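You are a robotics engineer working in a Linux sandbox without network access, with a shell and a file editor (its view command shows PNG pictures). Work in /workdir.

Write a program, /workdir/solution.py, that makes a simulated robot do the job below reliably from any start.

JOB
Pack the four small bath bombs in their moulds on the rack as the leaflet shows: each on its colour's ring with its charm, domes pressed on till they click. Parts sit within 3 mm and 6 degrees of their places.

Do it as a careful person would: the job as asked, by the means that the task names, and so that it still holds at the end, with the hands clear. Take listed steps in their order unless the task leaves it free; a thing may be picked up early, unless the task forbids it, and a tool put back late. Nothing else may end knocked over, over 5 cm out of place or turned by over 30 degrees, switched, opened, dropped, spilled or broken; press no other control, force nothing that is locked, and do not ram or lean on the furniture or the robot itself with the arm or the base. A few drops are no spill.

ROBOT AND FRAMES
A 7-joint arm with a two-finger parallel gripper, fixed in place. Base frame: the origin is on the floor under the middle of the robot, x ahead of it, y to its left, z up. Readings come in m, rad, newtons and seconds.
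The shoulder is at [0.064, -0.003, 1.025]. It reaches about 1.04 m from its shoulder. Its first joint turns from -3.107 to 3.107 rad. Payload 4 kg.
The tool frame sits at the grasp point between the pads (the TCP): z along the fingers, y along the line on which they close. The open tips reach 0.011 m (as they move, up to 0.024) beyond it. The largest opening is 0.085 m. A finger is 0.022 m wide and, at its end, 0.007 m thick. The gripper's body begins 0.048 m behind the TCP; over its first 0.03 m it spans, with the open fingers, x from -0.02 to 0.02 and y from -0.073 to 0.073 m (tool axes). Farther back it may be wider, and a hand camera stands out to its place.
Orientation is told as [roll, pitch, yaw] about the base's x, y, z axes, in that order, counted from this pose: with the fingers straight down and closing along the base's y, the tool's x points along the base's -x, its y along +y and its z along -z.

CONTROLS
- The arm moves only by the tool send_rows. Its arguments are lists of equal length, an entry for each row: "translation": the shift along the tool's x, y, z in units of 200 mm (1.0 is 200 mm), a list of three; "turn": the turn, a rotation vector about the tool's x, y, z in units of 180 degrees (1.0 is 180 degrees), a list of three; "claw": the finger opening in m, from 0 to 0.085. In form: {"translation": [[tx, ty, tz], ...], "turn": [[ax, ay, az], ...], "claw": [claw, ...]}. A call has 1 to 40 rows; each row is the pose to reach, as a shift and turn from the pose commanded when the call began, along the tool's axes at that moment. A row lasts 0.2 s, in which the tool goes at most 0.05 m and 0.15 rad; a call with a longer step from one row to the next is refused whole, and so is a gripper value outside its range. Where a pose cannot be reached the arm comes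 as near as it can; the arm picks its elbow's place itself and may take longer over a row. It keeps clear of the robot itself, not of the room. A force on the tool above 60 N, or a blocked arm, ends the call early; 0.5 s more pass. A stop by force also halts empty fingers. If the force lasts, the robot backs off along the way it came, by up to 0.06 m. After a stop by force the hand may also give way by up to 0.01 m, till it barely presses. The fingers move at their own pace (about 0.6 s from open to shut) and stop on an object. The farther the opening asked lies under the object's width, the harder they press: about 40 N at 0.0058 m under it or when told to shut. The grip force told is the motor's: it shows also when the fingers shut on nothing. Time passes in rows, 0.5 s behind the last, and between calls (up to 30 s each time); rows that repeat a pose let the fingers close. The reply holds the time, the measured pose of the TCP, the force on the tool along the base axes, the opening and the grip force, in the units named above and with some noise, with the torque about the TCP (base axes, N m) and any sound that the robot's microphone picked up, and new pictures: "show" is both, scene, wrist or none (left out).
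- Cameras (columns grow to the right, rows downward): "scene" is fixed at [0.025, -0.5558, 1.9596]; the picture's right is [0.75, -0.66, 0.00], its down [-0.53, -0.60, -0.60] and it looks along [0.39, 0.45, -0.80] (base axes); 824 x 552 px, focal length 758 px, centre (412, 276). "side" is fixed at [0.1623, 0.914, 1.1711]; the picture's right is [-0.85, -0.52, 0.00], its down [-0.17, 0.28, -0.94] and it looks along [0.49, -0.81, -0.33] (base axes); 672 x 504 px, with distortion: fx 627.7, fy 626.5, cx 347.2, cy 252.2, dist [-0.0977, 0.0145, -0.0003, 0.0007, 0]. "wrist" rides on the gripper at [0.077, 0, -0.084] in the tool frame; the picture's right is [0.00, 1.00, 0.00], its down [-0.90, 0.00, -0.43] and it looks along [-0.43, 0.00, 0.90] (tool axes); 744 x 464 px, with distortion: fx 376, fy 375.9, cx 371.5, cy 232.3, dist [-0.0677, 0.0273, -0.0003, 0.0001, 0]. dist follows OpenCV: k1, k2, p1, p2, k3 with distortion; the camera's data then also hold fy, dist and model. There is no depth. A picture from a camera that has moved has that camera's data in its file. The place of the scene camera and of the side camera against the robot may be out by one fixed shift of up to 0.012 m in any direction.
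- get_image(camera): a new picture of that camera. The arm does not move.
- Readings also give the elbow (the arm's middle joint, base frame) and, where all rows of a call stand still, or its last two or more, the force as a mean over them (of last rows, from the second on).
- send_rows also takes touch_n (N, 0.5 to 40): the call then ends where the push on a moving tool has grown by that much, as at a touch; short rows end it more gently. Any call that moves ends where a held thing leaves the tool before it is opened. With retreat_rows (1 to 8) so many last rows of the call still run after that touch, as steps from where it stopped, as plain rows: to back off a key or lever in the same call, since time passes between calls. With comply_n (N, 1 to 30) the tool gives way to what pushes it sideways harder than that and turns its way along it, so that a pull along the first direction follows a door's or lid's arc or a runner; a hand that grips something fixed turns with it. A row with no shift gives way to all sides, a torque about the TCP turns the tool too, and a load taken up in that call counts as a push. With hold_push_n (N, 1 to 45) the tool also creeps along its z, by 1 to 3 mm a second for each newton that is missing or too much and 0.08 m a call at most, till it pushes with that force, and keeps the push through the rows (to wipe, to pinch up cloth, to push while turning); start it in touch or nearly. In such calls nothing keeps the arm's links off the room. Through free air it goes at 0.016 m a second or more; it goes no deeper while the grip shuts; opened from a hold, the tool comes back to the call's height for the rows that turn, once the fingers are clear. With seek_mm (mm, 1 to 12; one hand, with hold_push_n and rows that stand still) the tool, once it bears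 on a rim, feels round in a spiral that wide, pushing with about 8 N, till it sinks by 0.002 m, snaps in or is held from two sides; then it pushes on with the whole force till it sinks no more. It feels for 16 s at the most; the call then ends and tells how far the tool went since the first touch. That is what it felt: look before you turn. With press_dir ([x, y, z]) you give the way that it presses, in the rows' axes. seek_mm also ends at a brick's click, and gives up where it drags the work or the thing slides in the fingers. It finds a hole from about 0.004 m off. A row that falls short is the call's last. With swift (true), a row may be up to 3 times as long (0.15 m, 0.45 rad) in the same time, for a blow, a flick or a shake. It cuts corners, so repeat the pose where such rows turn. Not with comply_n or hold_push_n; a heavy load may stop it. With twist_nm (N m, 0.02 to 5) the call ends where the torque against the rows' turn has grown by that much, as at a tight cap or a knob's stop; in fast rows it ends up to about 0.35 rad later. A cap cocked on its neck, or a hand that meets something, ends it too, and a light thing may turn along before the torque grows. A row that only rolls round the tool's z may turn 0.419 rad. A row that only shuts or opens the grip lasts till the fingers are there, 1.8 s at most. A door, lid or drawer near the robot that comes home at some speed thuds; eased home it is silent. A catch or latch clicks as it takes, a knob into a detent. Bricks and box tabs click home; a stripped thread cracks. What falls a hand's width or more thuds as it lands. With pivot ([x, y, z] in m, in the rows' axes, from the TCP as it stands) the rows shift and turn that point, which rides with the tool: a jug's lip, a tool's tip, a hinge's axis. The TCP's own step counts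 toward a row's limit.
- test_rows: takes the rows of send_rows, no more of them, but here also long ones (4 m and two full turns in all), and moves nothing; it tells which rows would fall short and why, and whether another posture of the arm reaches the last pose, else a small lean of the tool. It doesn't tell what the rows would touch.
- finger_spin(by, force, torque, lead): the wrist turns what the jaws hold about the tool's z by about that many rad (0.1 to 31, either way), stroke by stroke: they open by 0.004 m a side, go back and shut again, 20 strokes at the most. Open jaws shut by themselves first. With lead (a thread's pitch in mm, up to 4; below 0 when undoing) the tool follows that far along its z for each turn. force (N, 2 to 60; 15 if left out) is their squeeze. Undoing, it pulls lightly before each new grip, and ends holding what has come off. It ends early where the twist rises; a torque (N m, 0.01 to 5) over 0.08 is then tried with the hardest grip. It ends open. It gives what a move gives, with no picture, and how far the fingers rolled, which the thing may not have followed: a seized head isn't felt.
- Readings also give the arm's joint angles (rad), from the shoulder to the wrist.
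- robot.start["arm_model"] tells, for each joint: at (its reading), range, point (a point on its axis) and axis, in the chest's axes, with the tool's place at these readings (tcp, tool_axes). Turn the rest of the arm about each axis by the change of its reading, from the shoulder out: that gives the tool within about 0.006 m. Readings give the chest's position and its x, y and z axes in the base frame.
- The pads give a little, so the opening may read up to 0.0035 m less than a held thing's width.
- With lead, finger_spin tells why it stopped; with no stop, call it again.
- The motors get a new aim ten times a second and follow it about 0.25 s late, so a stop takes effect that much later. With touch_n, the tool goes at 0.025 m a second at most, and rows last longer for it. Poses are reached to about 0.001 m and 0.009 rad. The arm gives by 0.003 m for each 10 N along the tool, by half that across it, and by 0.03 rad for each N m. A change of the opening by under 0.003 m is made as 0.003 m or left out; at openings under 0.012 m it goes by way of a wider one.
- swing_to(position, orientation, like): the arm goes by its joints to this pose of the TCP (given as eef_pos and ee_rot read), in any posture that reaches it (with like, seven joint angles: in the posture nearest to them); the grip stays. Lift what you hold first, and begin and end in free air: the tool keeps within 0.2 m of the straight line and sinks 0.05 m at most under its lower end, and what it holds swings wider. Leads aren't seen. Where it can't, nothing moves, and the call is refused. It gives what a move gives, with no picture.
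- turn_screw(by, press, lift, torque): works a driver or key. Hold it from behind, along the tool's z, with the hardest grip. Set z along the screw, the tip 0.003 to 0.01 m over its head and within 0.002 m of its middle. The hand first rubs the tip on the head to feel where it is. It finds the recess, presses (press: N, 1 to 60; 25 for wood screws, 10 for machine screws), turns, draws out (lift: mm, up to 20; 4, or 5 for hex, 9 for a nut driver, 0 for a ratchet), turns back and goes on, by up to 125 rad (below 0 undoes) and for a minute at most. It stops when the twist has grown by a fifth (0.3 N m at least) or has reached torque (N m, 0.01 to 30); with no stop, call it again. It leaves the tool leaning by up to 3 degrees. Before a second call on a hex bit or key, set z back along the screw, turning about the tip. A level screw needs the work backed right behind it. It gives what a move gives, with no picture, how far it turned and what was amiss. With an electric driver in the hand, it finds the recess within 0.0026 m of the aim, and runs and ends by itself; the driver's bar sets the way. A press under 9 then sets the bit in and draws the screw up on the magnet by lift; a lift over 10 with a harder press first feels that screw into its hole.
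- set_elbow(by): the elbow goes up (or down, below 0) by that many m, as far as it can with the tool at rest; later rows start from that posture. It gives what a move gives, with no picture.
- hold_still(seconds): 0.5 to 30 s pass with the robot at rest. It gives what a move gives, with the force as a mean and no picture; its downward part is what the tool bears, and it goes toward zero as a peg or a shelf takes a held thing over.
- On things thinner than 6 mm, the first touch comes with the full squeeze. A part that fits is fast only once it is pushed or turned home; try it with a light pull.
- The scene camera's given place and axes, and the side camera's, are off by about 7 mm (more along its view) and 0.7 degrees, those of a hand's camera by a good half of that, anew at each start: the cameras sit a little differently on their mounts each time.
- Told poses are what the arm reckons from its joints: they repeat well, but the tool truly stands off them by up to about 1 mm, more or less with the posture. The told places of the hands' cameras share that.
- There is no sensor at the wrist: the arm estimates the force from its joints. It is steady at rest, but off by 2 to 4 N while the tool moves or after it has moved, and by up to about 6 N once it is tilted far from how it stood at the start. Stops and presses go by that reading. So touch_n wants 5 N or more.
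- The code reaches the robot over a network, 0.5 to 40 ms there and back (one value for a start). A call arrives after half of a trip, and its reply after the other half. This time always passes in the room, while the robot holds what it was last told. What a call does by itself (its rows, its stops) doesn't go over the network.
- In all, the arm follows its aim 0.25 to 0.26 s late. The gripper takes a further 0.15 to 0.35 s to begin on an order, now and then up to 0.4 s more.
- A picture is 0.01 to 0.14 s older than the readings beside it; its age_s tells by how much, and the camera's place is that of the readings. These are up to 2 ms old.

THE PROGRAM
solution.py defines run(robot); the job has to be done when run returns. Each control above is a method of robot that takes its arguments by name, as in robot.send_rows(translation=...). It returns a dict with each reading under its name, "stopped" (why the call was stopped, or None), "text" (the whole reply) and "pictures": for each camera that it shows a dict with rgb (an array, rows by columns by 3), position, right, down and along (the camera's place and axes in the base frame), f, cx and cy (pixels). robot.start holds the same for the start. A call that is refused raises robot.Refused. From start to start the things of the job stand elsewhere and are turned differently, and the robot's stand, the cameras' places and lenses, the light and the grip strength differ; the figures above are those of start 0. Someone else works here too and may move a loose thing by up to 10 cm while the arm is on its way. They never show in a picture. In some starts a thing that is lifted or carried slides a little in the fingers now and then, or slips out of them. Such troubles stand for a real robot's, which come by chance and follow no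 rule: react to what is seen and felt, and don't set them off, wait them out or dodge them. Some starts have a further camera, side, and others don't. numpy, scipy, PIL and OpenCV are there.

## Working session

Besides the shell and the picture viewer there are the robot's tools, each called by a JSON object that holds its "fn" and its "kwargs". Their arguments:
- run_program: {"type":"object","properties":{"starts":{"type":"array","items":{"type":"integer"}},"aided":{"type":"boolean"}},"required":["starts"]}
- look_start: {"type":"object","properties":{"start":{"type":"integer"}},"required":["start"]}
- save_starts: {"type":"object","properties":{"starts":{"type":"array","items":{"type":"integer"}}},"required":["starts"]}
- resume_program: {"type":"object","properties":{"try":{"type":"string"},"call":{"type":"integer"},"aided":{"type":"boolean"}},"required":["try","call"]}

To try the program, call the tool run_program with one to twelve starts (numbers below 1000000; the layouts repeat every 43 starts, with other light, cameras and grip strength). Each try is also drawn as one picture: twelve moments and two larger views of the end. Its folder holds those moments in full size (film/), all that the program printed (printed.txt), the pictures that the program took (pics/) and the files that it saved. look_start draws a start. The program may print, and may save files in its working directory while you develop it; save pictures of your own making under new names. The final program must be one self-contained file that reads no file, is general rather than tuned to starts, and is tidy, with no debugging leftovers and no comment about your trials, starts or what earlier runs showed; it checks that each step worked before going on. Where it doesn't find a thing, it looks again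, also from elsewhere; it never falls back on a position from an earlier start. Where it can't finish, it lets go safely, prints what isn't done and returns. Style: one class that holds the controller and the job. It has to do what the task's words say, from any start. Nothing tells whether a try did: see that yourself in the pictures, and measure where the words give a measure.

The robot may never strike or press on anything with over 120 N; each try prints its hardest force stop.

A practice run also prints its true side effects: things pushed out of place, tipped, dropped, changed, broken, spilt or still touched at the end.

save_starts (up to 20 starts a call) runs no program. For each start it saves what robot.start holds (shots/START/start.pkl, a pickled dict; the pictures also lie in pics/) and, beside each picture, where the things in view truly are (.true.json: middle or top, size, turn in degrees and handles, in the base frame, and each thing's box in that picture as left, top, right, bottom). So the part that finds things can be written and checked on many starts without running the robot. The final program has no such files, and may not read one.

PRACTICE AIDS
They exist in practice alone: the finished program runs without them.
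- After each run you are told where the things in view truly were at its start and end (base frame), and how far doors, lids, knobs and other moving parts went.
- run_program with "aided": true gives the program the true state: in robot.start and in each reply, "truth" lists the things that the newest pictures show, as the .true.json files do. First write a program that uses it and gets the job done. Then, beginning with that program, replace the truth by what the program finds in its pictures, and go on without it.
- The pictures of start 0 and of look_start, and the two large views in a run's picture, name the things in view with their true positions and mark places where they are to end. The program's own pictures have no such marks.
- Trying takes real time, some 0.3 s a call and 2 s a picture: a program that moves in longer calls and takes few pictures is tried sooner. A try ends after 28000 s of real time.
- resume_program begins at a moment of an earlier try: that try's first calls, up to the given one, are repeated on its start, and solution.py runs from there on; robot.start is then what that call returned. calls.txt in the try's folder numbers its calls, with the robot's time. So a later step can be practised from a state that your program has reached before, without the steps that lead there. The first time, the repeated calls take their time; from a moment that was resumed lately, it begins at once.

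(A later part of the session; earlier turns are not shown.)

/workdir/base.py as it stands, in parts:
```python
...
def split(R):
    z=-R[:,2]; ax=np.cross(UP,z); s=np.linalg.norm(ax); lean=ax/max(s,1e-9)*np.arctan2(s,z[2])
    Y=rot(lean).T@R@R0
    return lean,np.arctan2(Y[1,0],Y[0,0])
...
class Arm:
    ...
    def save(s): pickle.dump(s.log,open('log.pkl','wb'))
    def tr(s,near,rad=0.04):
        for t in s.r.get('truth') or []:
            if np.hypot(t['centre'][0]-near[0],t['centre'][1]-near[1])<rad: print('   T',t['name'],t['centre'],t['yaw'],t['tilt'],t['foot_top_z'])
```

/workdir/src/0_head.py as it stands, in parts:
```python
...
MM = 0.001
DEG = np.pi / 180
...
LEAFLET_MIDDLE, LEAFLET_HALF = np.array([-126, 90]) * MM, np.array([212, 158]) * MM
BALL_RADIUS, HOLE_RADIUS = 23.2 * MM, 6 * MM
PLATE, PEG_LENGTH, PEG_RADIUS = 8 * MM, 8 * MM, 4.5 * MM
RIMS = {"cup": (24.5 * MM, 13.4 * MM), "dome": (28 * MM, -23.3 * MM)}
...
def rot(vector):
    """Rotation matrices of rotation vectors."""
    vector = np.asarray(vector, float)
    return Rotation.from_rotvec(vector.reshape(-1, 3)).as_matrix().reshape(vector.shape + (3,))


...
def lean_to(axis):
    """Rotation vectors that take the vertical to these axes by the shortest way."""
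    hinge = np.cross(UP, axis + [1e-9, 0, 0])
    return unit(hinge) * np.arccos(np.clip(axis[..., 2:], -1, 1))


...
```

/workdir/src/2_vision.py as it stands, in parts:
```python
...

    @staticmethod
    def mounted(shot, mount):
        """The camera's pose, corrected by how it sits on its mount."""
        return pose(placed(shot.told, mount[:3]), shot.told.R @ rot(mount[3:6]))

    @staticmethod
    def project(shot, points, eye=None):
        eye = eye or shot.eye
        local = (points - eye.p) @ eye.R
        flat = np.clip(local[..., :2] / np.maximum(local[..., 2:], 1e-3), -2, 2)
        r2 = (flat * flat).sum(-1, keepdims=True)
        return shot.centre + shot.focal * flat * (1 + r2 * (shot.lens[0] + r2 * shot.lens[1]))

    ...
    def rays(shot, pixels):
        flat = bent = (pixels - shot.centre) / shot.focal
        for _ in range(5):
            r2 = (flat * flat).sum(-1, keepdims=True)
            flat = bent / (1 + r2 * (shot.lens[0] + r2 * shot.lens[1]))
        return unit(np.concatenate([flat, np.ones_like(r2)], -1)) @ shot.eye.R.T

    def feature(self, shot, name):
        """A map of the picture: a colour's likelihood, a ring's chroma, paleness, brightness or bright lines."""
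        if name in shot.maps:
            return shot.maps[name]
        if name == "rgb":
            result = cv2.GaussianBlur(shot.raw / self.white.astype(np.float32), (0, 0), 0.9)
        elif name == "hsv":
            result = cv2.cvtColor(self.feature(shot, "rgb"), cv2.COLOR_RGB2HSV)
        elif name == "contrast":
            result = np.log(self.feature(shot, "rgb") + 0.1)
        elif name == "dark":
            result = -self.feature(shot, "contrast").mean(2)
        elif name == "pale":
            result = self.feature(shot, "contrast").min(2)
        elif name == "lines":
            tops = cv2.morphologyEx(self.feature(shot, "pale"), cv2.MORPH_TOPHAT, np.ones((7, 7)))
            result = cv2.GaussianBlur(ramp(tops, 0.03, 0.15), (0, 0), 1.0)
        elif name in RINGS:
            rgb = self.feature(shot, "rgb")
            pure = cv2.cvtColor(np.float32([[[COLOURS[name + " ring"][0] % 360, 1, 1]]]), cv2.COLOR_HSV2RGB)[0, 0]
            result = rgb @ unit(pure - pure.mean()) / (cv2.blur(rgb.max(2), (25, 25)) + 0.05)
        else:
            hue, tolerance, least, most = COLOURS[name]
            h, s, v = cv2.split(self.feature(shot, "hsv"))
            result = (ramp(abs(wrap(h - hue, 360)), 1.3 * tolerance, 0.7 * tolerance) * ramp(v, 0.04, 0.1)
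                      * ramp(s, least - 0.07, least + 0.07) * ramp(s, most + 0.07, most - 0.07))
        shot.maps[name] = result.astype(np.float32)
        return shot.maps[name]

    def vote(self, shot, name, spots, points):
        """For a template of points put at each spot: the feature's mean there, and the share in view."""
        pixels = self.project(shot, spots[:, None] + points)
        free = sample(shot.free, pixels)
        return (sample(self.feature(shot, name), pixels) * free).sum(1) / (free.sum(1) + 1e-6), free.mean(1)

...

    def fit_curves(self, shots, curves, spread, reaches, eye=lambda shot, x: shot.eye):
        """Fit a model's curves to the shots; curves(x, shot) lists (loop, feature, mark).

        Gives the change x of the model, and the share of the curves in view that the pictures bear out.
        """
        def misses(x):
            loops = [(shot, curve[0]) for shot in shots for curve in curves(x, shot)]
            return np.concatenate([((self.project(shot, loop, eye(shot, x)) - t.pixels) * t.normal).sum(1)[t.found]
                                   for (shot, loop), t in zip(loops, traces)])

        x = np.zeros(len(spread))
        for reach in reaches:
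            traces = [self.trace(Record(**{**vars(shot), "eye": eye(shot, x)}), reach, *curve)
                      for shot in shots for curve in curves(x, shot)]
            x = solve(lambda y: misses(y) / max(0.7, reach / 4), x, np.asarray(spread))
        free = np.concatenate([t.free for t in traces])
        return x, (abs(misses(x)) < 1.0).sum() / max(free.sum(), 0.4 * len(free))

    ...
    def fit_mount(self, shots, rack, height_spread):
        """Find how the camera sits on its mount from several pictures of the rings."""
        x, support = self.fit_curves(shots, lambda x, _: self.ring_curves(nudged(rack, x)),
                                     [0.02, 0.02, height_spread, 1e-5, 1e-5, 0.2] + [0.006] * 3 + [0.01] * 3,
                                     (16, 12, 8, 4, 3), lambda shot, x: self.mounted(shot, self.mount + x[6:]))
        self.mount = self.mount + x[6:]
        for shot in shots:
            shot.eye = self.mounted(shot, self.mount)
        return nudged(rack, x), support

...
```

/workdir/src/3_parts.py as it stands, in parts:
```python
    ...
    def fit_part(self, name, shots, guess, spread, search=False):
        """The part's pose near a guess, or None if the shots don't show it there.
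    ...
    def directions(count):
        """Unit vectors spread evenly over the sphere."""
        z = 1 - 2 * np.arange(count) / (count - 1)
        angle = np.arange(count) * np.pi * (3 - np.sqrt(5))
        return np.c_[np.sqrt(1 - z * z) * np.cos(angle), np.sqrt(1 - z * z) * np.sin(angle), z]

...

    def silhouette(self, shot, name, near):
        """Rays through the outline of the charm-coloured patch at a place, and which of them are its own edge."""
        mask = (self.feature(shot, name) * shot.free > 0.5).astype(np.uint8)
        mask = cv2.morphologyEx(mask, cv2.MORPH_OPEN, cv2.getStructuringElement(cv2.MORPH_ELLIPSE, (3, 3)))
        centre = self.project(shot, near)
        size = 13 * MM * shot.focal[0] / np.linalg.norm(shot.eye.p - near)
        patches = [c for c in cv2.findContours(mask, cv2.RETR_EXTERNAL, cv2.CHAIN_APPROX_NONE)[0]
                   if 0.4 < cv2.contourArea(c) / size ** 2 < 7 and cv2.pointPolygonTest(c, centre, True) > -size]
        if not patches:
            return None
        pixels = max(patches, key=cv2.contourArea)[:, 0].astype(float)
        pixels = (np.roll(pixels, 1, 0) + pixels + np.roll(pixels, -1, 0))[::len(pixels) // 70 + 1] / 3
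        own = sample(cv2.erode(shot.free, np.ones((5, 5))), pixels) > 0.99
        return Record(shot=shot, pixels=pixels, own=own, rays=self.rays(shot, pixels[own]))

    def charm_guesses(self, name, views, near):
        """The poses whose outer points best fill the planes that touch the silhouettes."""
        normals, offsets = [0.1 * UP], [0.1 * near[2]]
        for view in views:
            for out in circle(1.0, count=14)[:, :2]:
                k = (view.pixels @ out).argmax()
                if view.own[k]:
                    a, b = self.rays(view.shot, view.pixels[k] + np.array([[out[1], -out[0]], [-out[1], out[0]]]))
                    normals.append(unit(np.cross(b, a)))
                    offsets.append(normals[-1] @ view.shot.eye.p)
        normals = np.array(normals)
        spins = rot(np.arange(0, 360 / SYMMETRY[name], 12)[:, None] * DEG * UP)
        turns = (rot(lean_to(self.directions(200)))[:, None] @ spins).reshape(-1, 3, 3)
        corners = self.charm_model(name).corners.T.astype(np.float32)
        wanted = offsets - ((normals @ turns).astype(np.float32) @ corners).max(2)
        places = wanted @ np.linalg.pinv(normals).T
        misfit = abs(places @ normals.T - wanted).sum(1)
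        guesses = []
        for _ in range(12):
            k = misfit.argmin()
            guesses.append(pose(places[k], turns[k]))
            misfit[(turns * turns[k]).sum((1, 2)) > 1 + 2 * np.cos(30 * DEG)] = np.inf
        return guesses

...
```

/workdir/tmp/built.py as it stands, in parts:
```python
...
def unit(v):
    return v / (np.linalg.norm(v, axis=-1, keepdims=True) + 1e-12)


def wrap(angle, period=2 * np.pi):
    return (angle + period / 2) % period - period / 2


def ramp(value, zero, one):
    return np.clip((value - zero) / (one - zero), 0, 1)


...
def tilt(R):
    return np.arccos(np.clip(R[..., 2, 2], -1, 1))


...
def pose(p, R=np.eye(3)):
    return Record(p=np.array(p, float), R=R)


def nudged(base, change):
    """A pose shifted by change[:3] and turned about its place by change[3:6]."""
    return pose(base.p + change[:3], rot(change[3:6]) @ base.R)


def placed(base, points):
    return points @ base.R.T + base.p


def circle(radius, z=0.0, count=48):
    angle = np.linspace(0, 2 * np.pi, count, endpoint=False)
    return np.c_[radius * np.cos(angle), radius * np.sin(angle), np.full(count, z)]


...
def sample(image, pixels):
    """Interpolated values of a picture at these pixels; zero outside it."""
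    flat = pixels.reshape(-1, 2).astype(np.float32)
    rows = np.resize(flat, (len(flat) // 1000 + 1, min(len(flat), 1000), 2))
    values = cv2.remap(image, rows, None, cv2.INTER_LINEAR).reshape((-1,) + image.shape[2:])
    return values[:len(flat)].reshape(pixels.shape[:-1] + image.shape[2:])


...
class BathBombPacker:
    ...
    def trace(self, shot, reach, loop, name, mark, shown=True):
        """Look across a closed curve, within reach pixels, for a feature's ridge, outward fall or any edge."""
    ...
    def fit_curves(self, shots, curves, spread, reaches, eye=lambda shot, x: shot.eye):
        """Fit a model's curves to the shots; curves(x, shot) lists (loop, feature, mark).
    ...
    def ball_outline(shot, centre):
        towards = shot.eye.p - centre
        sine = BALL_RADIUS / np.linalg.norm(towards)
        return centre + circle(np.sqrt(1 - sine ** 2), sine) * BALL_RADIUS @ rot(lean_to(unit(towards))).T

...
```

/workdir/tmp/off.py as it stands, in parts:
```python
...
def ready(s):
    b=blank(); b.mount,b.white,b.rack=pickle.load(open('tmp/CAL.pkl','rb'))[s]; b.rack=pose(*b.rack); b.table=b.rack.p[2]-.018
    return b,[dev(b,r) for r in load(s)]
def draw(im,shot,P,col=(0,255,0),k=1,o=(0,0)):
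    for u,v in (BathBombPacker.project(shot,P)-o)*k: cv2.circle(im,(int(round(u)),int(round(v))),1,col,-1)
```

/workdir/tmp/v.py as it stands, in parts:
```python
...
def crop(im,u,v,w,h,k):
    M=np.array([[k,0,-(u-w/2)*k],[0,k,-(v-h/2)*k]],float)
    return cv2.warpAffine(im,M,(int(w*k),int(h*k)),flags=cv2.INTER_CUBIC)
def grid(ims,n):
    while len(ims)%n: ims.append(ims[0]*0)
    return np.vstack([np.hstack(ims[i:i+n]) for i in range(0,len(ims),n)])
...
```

View /workdir/tmp/a.png

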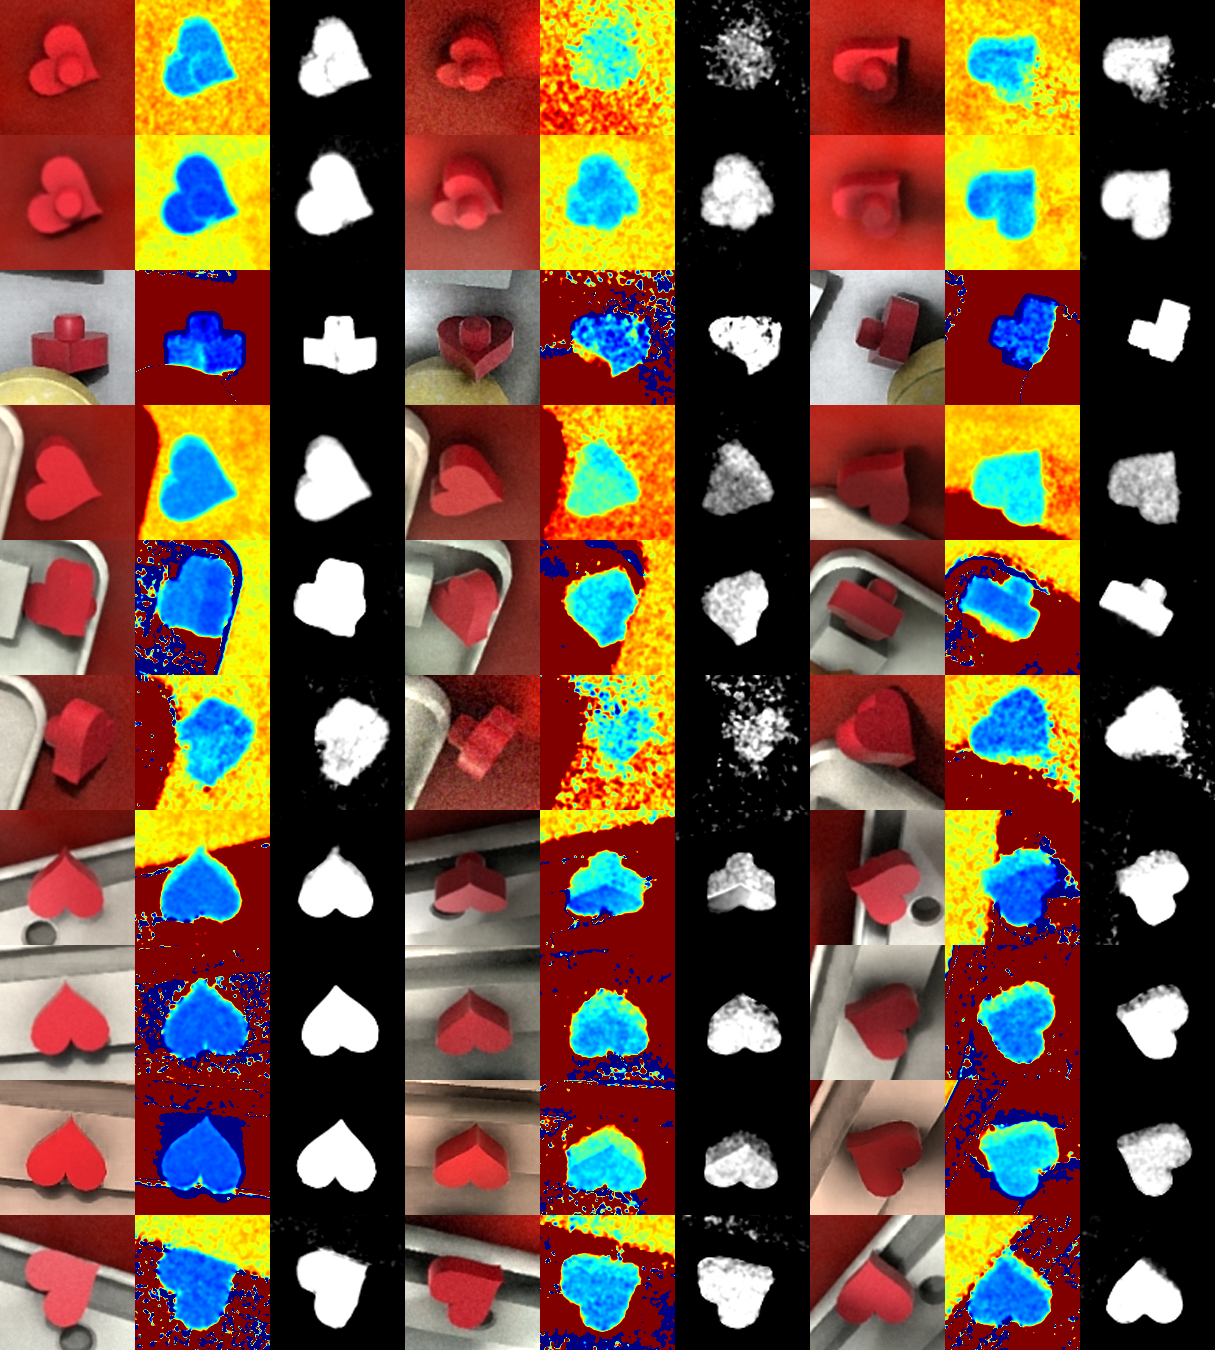

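```bash
cd /workdir && python - <<'EOF'
v=open('src/2_vision.py').read()
a=v.index('            hue, tolerance, least, most = COLOURS[name]'); b=v.index('        shot.maps[name] = result')
v=v[:a]+'            result = self.likeness(self.feature(shot, "hsv"), *COLOURS[name])\n'+v[b:]
v=v.replace('''    def vote(''','''    @staticmethod
    def likeness(hsv, hue, tolerance, least, most):
        h, s, v = cv2.split(hsv)
        return (ramp(abs(wrap(h - hue, 360)), tolerance + 3, tolerance - 3) * ramp(v, 0.04, 0.1)
                * ramp(s, least - 0.07, least + 0.07) * ramp(s, most + 0.07, most - 0.07))

    def vote(''')
open('src/2_vision.py','w').write(v)
v=open('src/3_parts.py').read()
a=v.index('    def silhouette('); b=v.index('    def charm_guesses(')
v=v[:a]+'''    def silhouette(self, shot, name, near):
        """Rays through the outline of the charm-coloured patch at a place, and which of them are its own edge."""
        centre = self.project(shot, near)
        size = 13 * MM * shot.focal[0] / np.linalg.norm(shot.eye.p - near)
        likeness = self.feature(shot, name)
        core = (cv2.circle(np.zeros_like(likeness), centre.astype(int), int(size), 1, -1) * likeness) > 0.25
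        if name == "heart" and core.any():
            # The red table is only a few degrees of hue away, and the light shifts both.
            hsv = self.feature(shot, "hsv")
            limit = np.median(wrap(hsv[core, 0], 360)) + 3.5
            likeness = self.likeness(hsv, limit - 9, *COLOURS[name][1:])
        mask = (cv2.GaussianBlur(likeness, (0, 0), 1) * shot.free > 0.5).astype(np.uint8)
        mask = cv2.morphologyEx(mask, cv2.MORPH_OPEN, cv2.getStructuringElement(cv2.MORPH_ELLIPSE, (3, 3)))
        patches = [c for c in cv2.findContours(mask, cv2.RETR_EXTERNAL, cv2.CHAIN_APPROX_NONE)[0]
                   if 0.4 < cv2.contourArea(c) / size ** 2 < 7 and cv2.pointPolygonTest(c, centre, True) > -size
                   and cv2.arcLength(c, True) < 1.4 * cv2.arcLength(cv2.convexHull(c), True)]
        if not patches:
            return None
        pixels = max(patches, key=cv2.contourArea)[:, 0].astype(float)
        pixels = (np.roll(pixels, 1, 0) + pixels + np.roll(pixels, -1, 0))[::len(pixels) // 70 + 1] / 3
        own = sample(cv2.erode(shot.free, np.ones((5, 5))), pixels) > 0.99
        return Record(shot=shot, pixels=pixels, own=own, rays=self.rays(shot, pixels[own]))

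'''+v[b:]
open('src/3_parts.py','w').write(v)
EOF
python -m tmp.t5 012 | cut -c1-60; python -m tmp.t5 02 | cut -c1-60
cat > tmp/t8.py <<'EOF'
from tmp.off import *
np.set_printoptions(suppress=True,linewidth=200,precision=1)
for s in ST:
    b,S=ready(s); o=f'{s:2}'
    for t in [t for t in S[9].truth if 'ball' in t['name']]:
        n=t['name'].split()[1]+' ball'; t0=time.time(); g=pose(np.add(t['centre'],[.004,-.004,0]))
        V=sorted(S[9:],key=lambda sh:np.linalg.norm(b.project(sh,g.p)-[372,200]))[:2]
        o+=' |'
        for W,sp in ((V,.005),(V[:1],.001)):
            f=b.fit_part(n,W,g,[.01,.01,sp]+[.1]*3)
            o+=' None' if f is None else f" {(f.p-t['centre'])*1e3} t{tilt(f.R)/DEG:.0f} s{f.support:.1f}"
    print(o,round(time.time()-t0,1))
EOF
python -m tmp.t8
```

```text
 5 | he [-1 -1  2] t178/180 y-0 m0.59 l0.55 | fl [ 0  0 -1] 
13 | he [-1 -1  2] t178/180 y1 m0.42 l0.76 | fl [-1 -1  0] t
18 | he [ 1  0 -1] t88/90 y0 m1.14 l0.40 | fl [1 1 0] t12/12
41 | he [ 2 -1  0] t2/0 y0 m0.60 l0.36 | fl [ 1 -1  0] t1/0 
42 | he [-1  0  0] t48/50 y-5 m0.78 l0.48 | fl [-1  1  0] t1
17 | he [-2  1  1] t64/62 y-4 m1.12 l0.16 | fl [-1  0  0] t1
29 | he [ 1 -1 -1] t10/14 y-0 m0.85 l0.07 | fl [ 0 -1  0] t1
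39 | he [1 0 0] t3/0 y0 m0.60 l0.33 | fl [ 1  0 -1] t1/0 y-0
14 | he [1 0 0] t2/0 y-0 m0.39 l0.27 | fl [-1  0  0] t1/0 y-
11 | he [ 0 -1 -1] t12/12 y-0 m0.68 l0.28 | fl [ 0 -1 -1] t1
 5 | he [-1 -1  2] t178/180 y-0 m0.59 l0.55 | fl [ 0  0 -1] 
13 | he [-1 -1  2] t178/180 y1 m0.20 l0.59 | fl [-1 -1  0] t
18 | he [0 1 1] t84/90 y162 m1.01 l0.24 | fl [ 1  1 -1] t12/
41 | he [ 2 -1  0] t2/0 y-0 m0.41 l0.40 | fl [ 1 -1 -1] t1/0
42 | he [-2  1  0] t46/50 y-3 m0.90 l0.32 | fl [-1  1  0] t1
17 | he [-2  1  1] t64/62 y-4 m1.12 l0.16 | fl [-1  1  0] t1
29 | he [ 3 -1 -2] t21/14 y-0 m0.78 l0.10 | fl [0 0 0] t3/0 
39 | he [2 0 0] t4/0 y1 m0.59 l0.22 | fl [1 0 0] t3/0 y0 m0.
14 | he [2 0 0] t7/0 y0 m0.52 l0.09 | fl [-1  0 -1] t2/0 y-0
11 | he [-1  1  4] t26/12 y3 m0.89 l0.02 | fl [0 0 0] t2/0 y
 5 | [-1.2  0.1  0.3] t1 s0.7 [-1.2  1.4  1.2] t3 s0.9 | [-1.2  0.1  3.9] t4 s0.6 [-1.2  0.2  4. ] t3 s0.8 | [-1.3 -0.2  2.2] t4 s0.5 [-3.2 -0.2  2.6] t6 s0.6 | [-2.5 -0.4  4.2] t3 s0.9 [-1.3 -0.2  2. ] t4 s0.9 0.1
13 | [-3.2  0.3  5.5] t3 s0.7 [-1.8 -0.1  1.9] t1 s0.9 | [-2.1 -1.1  3.6] t4 s0.8 [-2.1 -1.1  3.9] t4 s0.9 | [-1.7 -0.7  2.8] t4 s0.5 [-4.1 -0.3  3.5] t7 s0.7 | [-2.6 -0.9  4.1] t3 s0.9 [-1.3 -0.9  2.5] t4 s1.0 0.0
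18 | [0.7 1.3 2.8] t3 s0.5 [1.  1.4 1.9] t2 s1.0 | [0.6 0.6 3.5] t5 s0.7 [0.6 0.7 4. ] t4 s0.8 | [1.  0.6 2. ] t3 s0.6 [-2.   0.9  3.4] t7 s0.6 | [0.6 0.8 2.6] t3 s0.9 [0.2 1.  2.8] t4 s0.9 0.1
41 | [ 0.5 -0.7  2.8] t2 s0.5 [ 0.6 -0.3  2.4] t2 s0.9 | [ 0.2 -1.5  3.8] t4 s0.9 [ 0.3 -1.6  4. ] t4 s0.8 | [ 1.6 -0.7  0.2] t1 s0.7 [-0.6 -0.6  1. ] t1 s0.8 | [ 0.2 -0.9  3.4] t3 s0.9 [ 1.6 -0.7  1.9] t4 s1.0 0.0
42 | [-1.7  0.2  3. ] t2 s0.5 [-1.6  0.5  2.5] t1 s1.0 | [-1.8  0.3  3.4] t4 s0.7 [-1.8  0.4  3.6] t3 s0.8 | [-0.8  0.5  0. ] t2 s0.6 [-1.9  0.3  0.4] t1 s0.8 | [-1.2  0.1  2.4] t3 s0.9 [-1.4  0.3  2.5] t4 s0.9 0.1
17 | [-2.9  0.9  3.8] t2 s0.8 [-1.9  1.1  1.4] t2 s1.0 | [-2.2 -0.2  3.5] t4 s0.8 [-2.2 -0.1  3.4] t6 s0.5 | [-1.3 -0.2  1.2] t3 s0.6 [-5.8  0.2  3.2] t4 s0.7 | [-2.4  0.1  3.2] t3 s0.9 [-2.   0.2  2.6] t4 s1.0 0.0
29 | [-1.5 -0.3  3. ] t2 s0.5 [-1.2 -0.1  2.1] t1 s0.9 | [-1.6 -0.7  4. ] t4 s0.8 [-1.6 -0.7  4.2] t3 s0.8 | [-1.7 -0.4  2.6] t3 s0.5 [-5.5  0.5  3. ] t3 s0.6 | [-0.9 -0.5  3. ] t4 s1.0 [-0.2 -0.4  1.9] t4 s0.9 0.0
39 | [-0.3 -0.2  2.6] t1 s0.5 [-0.4  0.2  2.5] t1 s0.9 | [-0.9 -0.3  3.4] t3 s0.8 [-0.9 -0.3  3.7] t3 s0.9 | [0.2 0.2 0.3] t2 s0.7 [-3.4  0.4  2.5] t4 s0.7 | [-0.4 -0.2  2.8] t3 s0.9 [-0.3 -0.2  2.2] t3 s0.9 0.0
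14 | [-2.  -0.2  2.7] t2 s0.5 [-1.4  0.1  1.3] t2 s0.9 | [-1.5 -0.4  3.4] t4 s0.8 [-1.5 -0.3  3.2] t3 s0.8 | [-1.1 -0.2  2.2] t2 s0.5 [-2.6  0.2  2.5] t7 s0.7 | [-0.9 -0.6  2.4] t4 s0.9 [-1.6 -0.3  2.9] t5 s0.9 0.0
11 | [-0.4 -0.8  1.7] t3 s0.6 [-0.3  0.   1.3] t2 s1.0 | [-2.1 -1.2  3.8] t4 s0.7 [-1.9 -1.1  3.4] t3 s0.9 | [-0.9 -1.   2. ] t4 s0.5 [-1.5 -0.1  2.7] t2 s0.9 | [-1.3 -0.8  3. ] t3 s0.8 [-2.6 -0.7  3.3] t3 s0.8 0.0
```

```bash
cd /workdir && cat > tmp/t9.py <<'EOF'
from tmp.off import *
b,S=ready(42); ims=[]
t=[t for t in S[9].truth if 'yellow bath' in t['name']][0]; p=np.add(t['centre'],[-.0008,.0003,0]); print(t)
for k in (11,12,13,14,18,19):
    sh=S[k]; u,v=b.project(sh,p); im=crop(sh.raw,u,v,150,150,3.5); im=np.clip(im*(240/np.percentile(im,99)),0,255).astype('uint8'); o=(u-75,v-75)
    draw(im,sh,b.ball_outline(sh,p),(255,0,0),3.5,o); draw(im,sh,p+circle(.006,.023),(0,0,255),3.5,o); draw(im,sh,p+circle(.023,0),(0,255,0),3.5,o); ims.append(im)
save('tmp/a.png',grid(ims,3))
EOF
python -m tmp.t9
```

```text
{'name': 'small yellow bath ball', 'centre': [0.561, 0.321, 0.767], 'size': [0.046, 0.046, 0.046], 'yaw': -90.0, 'tilt': 0, 'foot_top_z': [0.744, 0.79]}
```

View /workdir/tmp/a.png

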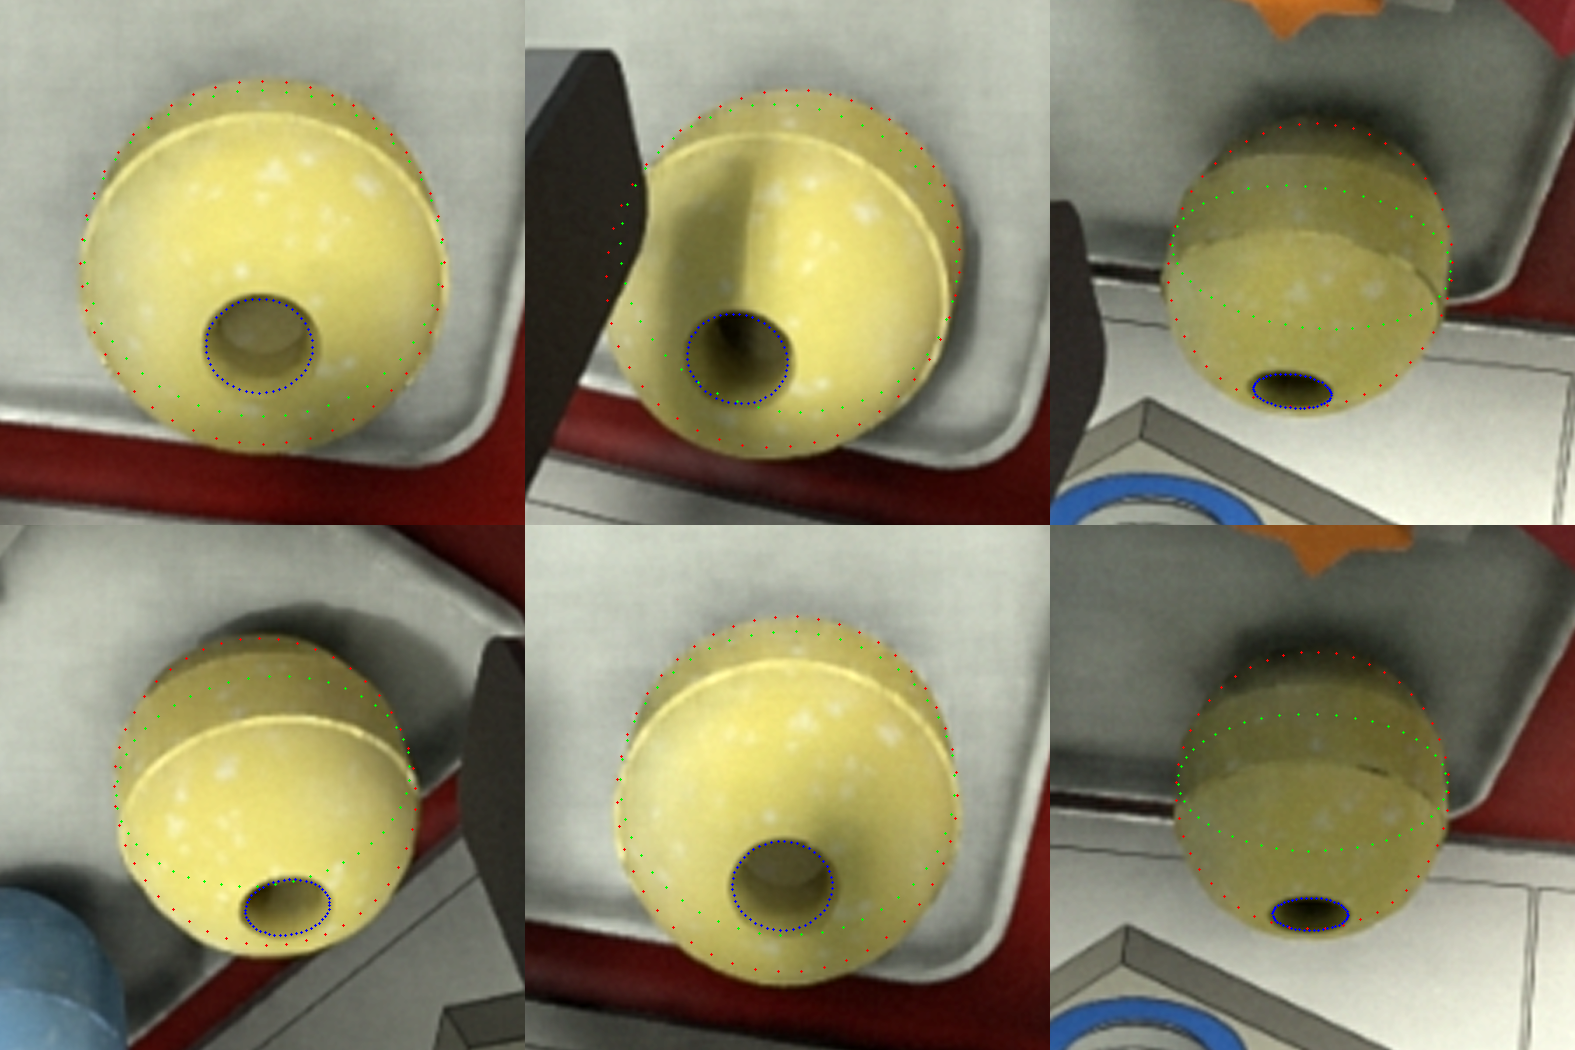

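```bash
cd /workdir && cat > tmp/t10.py <<'EOF'
from tmp.off import *
D=[]; H=[]
for s in (42,29,18,14,39):
    b,S=ready(s)
    for t in [t for t in S[9].truth if 'ball' in t['name']]:
        n=t['name'].split()[1]+' ball'; g=pose(t['centre'])
        V=[sh for sh in S[11:] if b.vote(sh,n,g.p[None],b.ball_outline(sh,g.p)-g.p)[1]>.95]
        if len(V)<3: continue
        x,sup=b.fit_curves(V,lambda x,sh:[(placed(nudged(g,x),circle(.0062+x[6],.023)),'dark','fall')],[.01,.01,.01,1e-5,1e-5,1e-5,.01],(4,3,2)); H.append(x*1e3)
        p=g.p+x[:3]*[1,1,0]
        for sh in V:
            L=b.ball_outline(sh,p); nn=unit(L-p); tr=b.trace(sh,3,p+nn*.0238,'contrast','edge'); d=b.rays(sh,tr.pixels); q=sh.eye.p+d*((p-sh.eye.p)@d.T)[:,None]-p
            D+= [(np.degrees(np.arcsin(unit(a)[2])),np.linalg.norm(a)*1e3) for a,f,st in zip(q,tr.found,tr.strength) if f and st>.15]
D=np.array(D); print(np.median(H,0).round(2))
for a in range(-50,90,7):
    m=(D[:,0]>=a)&(D[:,0]<a+7)
    if m.sum()>3: print(a+3.5,m.sum(),np.percentile(D[m,1],[25,50,75]).round(2))
EOF
python -m tmp.t10
```

```text
[-0.12 -0.15 -0.24  0.   -0.    0.    0.07]
-46.5 146 [23.61 24.16 24.53]
-39.5 144 [23.76 24.1  24.42]
-32.5 134 [23.36 23.68 23.98]
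-25.5 298 [23.11 23.42 23.71]
-18.5 322 [23.13 23.46 23.76]
-11.5 281 [23.16 23.42 23.69]
-4.5 246 [22.88 23.11 23.31]
2.5 235 [22.8  22.96 23.2 ]
9.5 239 [23.25 23.7  24.03]
16.5 235 [23.8  24.04 24.32]
23.5 253 [23.91 24.11 24.38]
30.5 314 [24.17 24.44 24.73]
37.5 337 [24.39 24.56 24.74]
44.5 156 [24.61 24.79 24.94]
51.5 132 [24.6  24.75 24.93]
58.5 129 [24.57 24.77 24.93]
65.5 93 [23.11 23.55 23.99]
```

```bash
cd /workdir && python - <<'EOF'
h=open('src/0_head.py').read()
h=h.replace('BALL_RADIUS, HOLE_RADIUS = 23.2 * MM, 6 * MM\n','''BALL_RADIUS, HOLE_RADIUS = 23 * MM, 6.25 * MM
BALL_PROFILE = (np.array([-90, -65, -42, -25, 0, 15, 50, 70, 90]) * DEG,
                np.array([23, 24, 24.1, 23.5, 23, 24, 24.8, 24.2, 23]) * MM)
''')
open('src/0_head.py','w').write(h)
v=open('src/3_parts.py').read()
a=v.index('    @staticmethod\n    def ball_outline('); b=v.index('    @staticmethod\n    def directions(')
v=v[:a]+'''    @staticmethod
    def ball_outline(shot, ball):
        towards = shot.eye.p - ball.p
        sine = BALL_RADIUS / np.linalg.norm(towards)
        out = circle(np.sqrt(1 - sine ** 2), sine) @ rot(lean_to(unit(towards))).T
        return ball.p + out * np.interp(np.arcsin(out @ ball.R[:, 2]), *BALL_PROFILE)[:, None]

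    def spot_hole(self, shots, centre):
        """The axes of a ball whose hole shows as a dark disc in the shots, or None."""
        turns = rot(lean_to(self.directions(3000)))
        axes, total, views = turns[:, :, 2], 0, 0
        for shot in shots:
            inner, outer = (self.project(shot, centre + circle(radius, BALL_RADIUS, 16) @ np.swapaxes(turns, 1, 2))
                            for radius in (HOLE_RADIUS - 1.2 * MM, HOLE_RADIUS + 1.2 * MM))
            dark = self.feature(shot, "dark")
            facing = (unit(shot.eye.p - centre - BALL_RADIUS * axes) * axes).sum(1)
            seen = (facing > 0.4) & (sample(shot.free, outer).min(1) > 0.5)
            total = total + seen * np.clip(sample(dark, inner) - sample(dark, outer), -0.1, 0.15).mean(1)
            views = views + seen
        score = total / np.maximum(views, 1)
        return turns[score.argmax()] if score.max() > 0.07 else None

    def fit_ball(self, name, shots, guess, spread):
        """A ball's place comes from its outline, its axis from its hole; a hole not seen is taken to face away."""
        def curves(x, shot):
            moved = nudged(ball, x)
            hole = placed(moved, circle(HOLE_RADIUS, BALL_RADIUS, 32))
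            in_sight = turn is not None and unit(shot.eye.p - hole[0]) @ ball.R[:, 2] > 0.35
            return [(self.ball_outline(shot, moved), "contrast", "edge"), (hole, "dark", "fall", in_sight)]

        x, _ = self.fit_curves(shots, lambda x, shot: [(self.ball_outline(shot, pose(guess.p + x, guess.R)), name, "fall")],
                               spread[:3], (12, 6, 4))
        centre = guess.p + x
        turn = self.spot_hole(shots, centre)
        away = rot(lean_to(-unit(sum(unit(shot.eye.p - centre) for shot in shots))))
        ball = pose(guess.p, away if turn is None else turn)
        x, support = self.fit_curves(shots, curves, list(spread[:3]) + [0.1] * 3, (4, 3, 2), np.append(x, [0, 0, 0]))
        ball = nudged(ball, x)
        fill = np.array([self.vote(shot, name, ball.p[None], 0.75 * (self.ball_outline(shot, ball) - ball.p))
                         for shot in shots])
        if support < 0.45 or fill.prod(1).sum() < 0.6 * fill[:, 1].sum():
            return None
        return Record(**vars(ball), support=support, sure=turn is not None)

'''+v[b:]
open('src/3_parts.py','w').write(v)
v=open('src/2_vision.py').read()
v=v.replace('def fit_curves(self, shots, curves, spread, reaches, eye=','def fit_curves(self, shots, curves, spread, reaches, start=0.0, eye=').replace('x = np.zeros(len(spread))\n','x = np.zeros(len(spread)) + start\n').replace('(16, 12, 8, 4, 3), lambda shot','(16, 12, 8, 4, 3), eye=lambda shot')
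open('src/2_vision.py','w').write(v)
EOF
python -m tmp.t8 | head -5
```

```text
 5 | [-1.3  0.1 -0.2] t1 s0.9 [-1.5  0.7  0.2] t2 s1.0 | [-0.2  0.4  0.4] t1 s0.8 [-0.3  0.6  0.4] t1 s0.9 | [-1.  -0.2 -0.3] t1 s0.8 [ 0.4  0.  -0.9] t1 s0.8 | [-1.3 -0.2  1.1] t2 s0.9 [ 0.6 -0.2 -0.8] t2 s0.9 0.1
13 | [-2.2 -0.3  1.7] t1 s1.0 [-1.4 -0.4 -0.4] t2 s1.0 | [-1.2 -1.   0.8] t2 s0.9 [-1.1 -1.   0.4] t1 s0.9 | [-1.  -0.8 -0.1] t1 s0.8 [-0.8 -0.9 -0.2] t2 s0.8 | [-2.1 -0.9  1.4] t0 s1.0 [ 0.9 -1.4 -1.4] t1 s1.0 0.1
18 | [ 1.2  1.  -0.1] t1 s0.9 [1.2 1.2 0. ] t1 s1.0 | [1.5 0.8 0.4] t1 s0.9 [1.4 0.7 0.7] t1 s0.8 | [1.5 0.4 0. ] t0 s0.9 [ 2.4  0.1 -0.4] t0 s0.9 | [1.3 0.9 0. ] t1 s1.0 [ 2.4  0.8 -1. ] t1 s0.9 0.1
41 | [ 1.1 -0.8 -0. ] t1 s0.9 [ 1.1 -0.5  0. ] t1 s1.0 | [ 1.4 -1.1  0.8] t1 s0.9 [ 1.6 -1.3  0.3] t1 s0.9 | [ 1.7 -0.7 -0.2] t1 s0.9 [ 3.2 -0.9 -0.8] t1 s0.9 | [ 0.9 -0.9  0.6] t0 s1.0 [ 2.5 -0.8 -0.9] t0 s1.0 0.1
42 | [-1.2  0.   0.2] t1 s0.9 [-1.2  0.4 -0. ] t1 s1.0 | [-0.9  0.3  0.4] t1 s0.9 [-0.9  0.4 -0. ] t1 s0.8 | [-0.5 -0.1 -0.2] t0 s0.9 [ 0.4 -0.3 -0.7] t0 s0.9 | [-0.7  0.  -0. ] t0 s1.0 [ 1.   0.  -1.5] t1 s0.9 0.1
```

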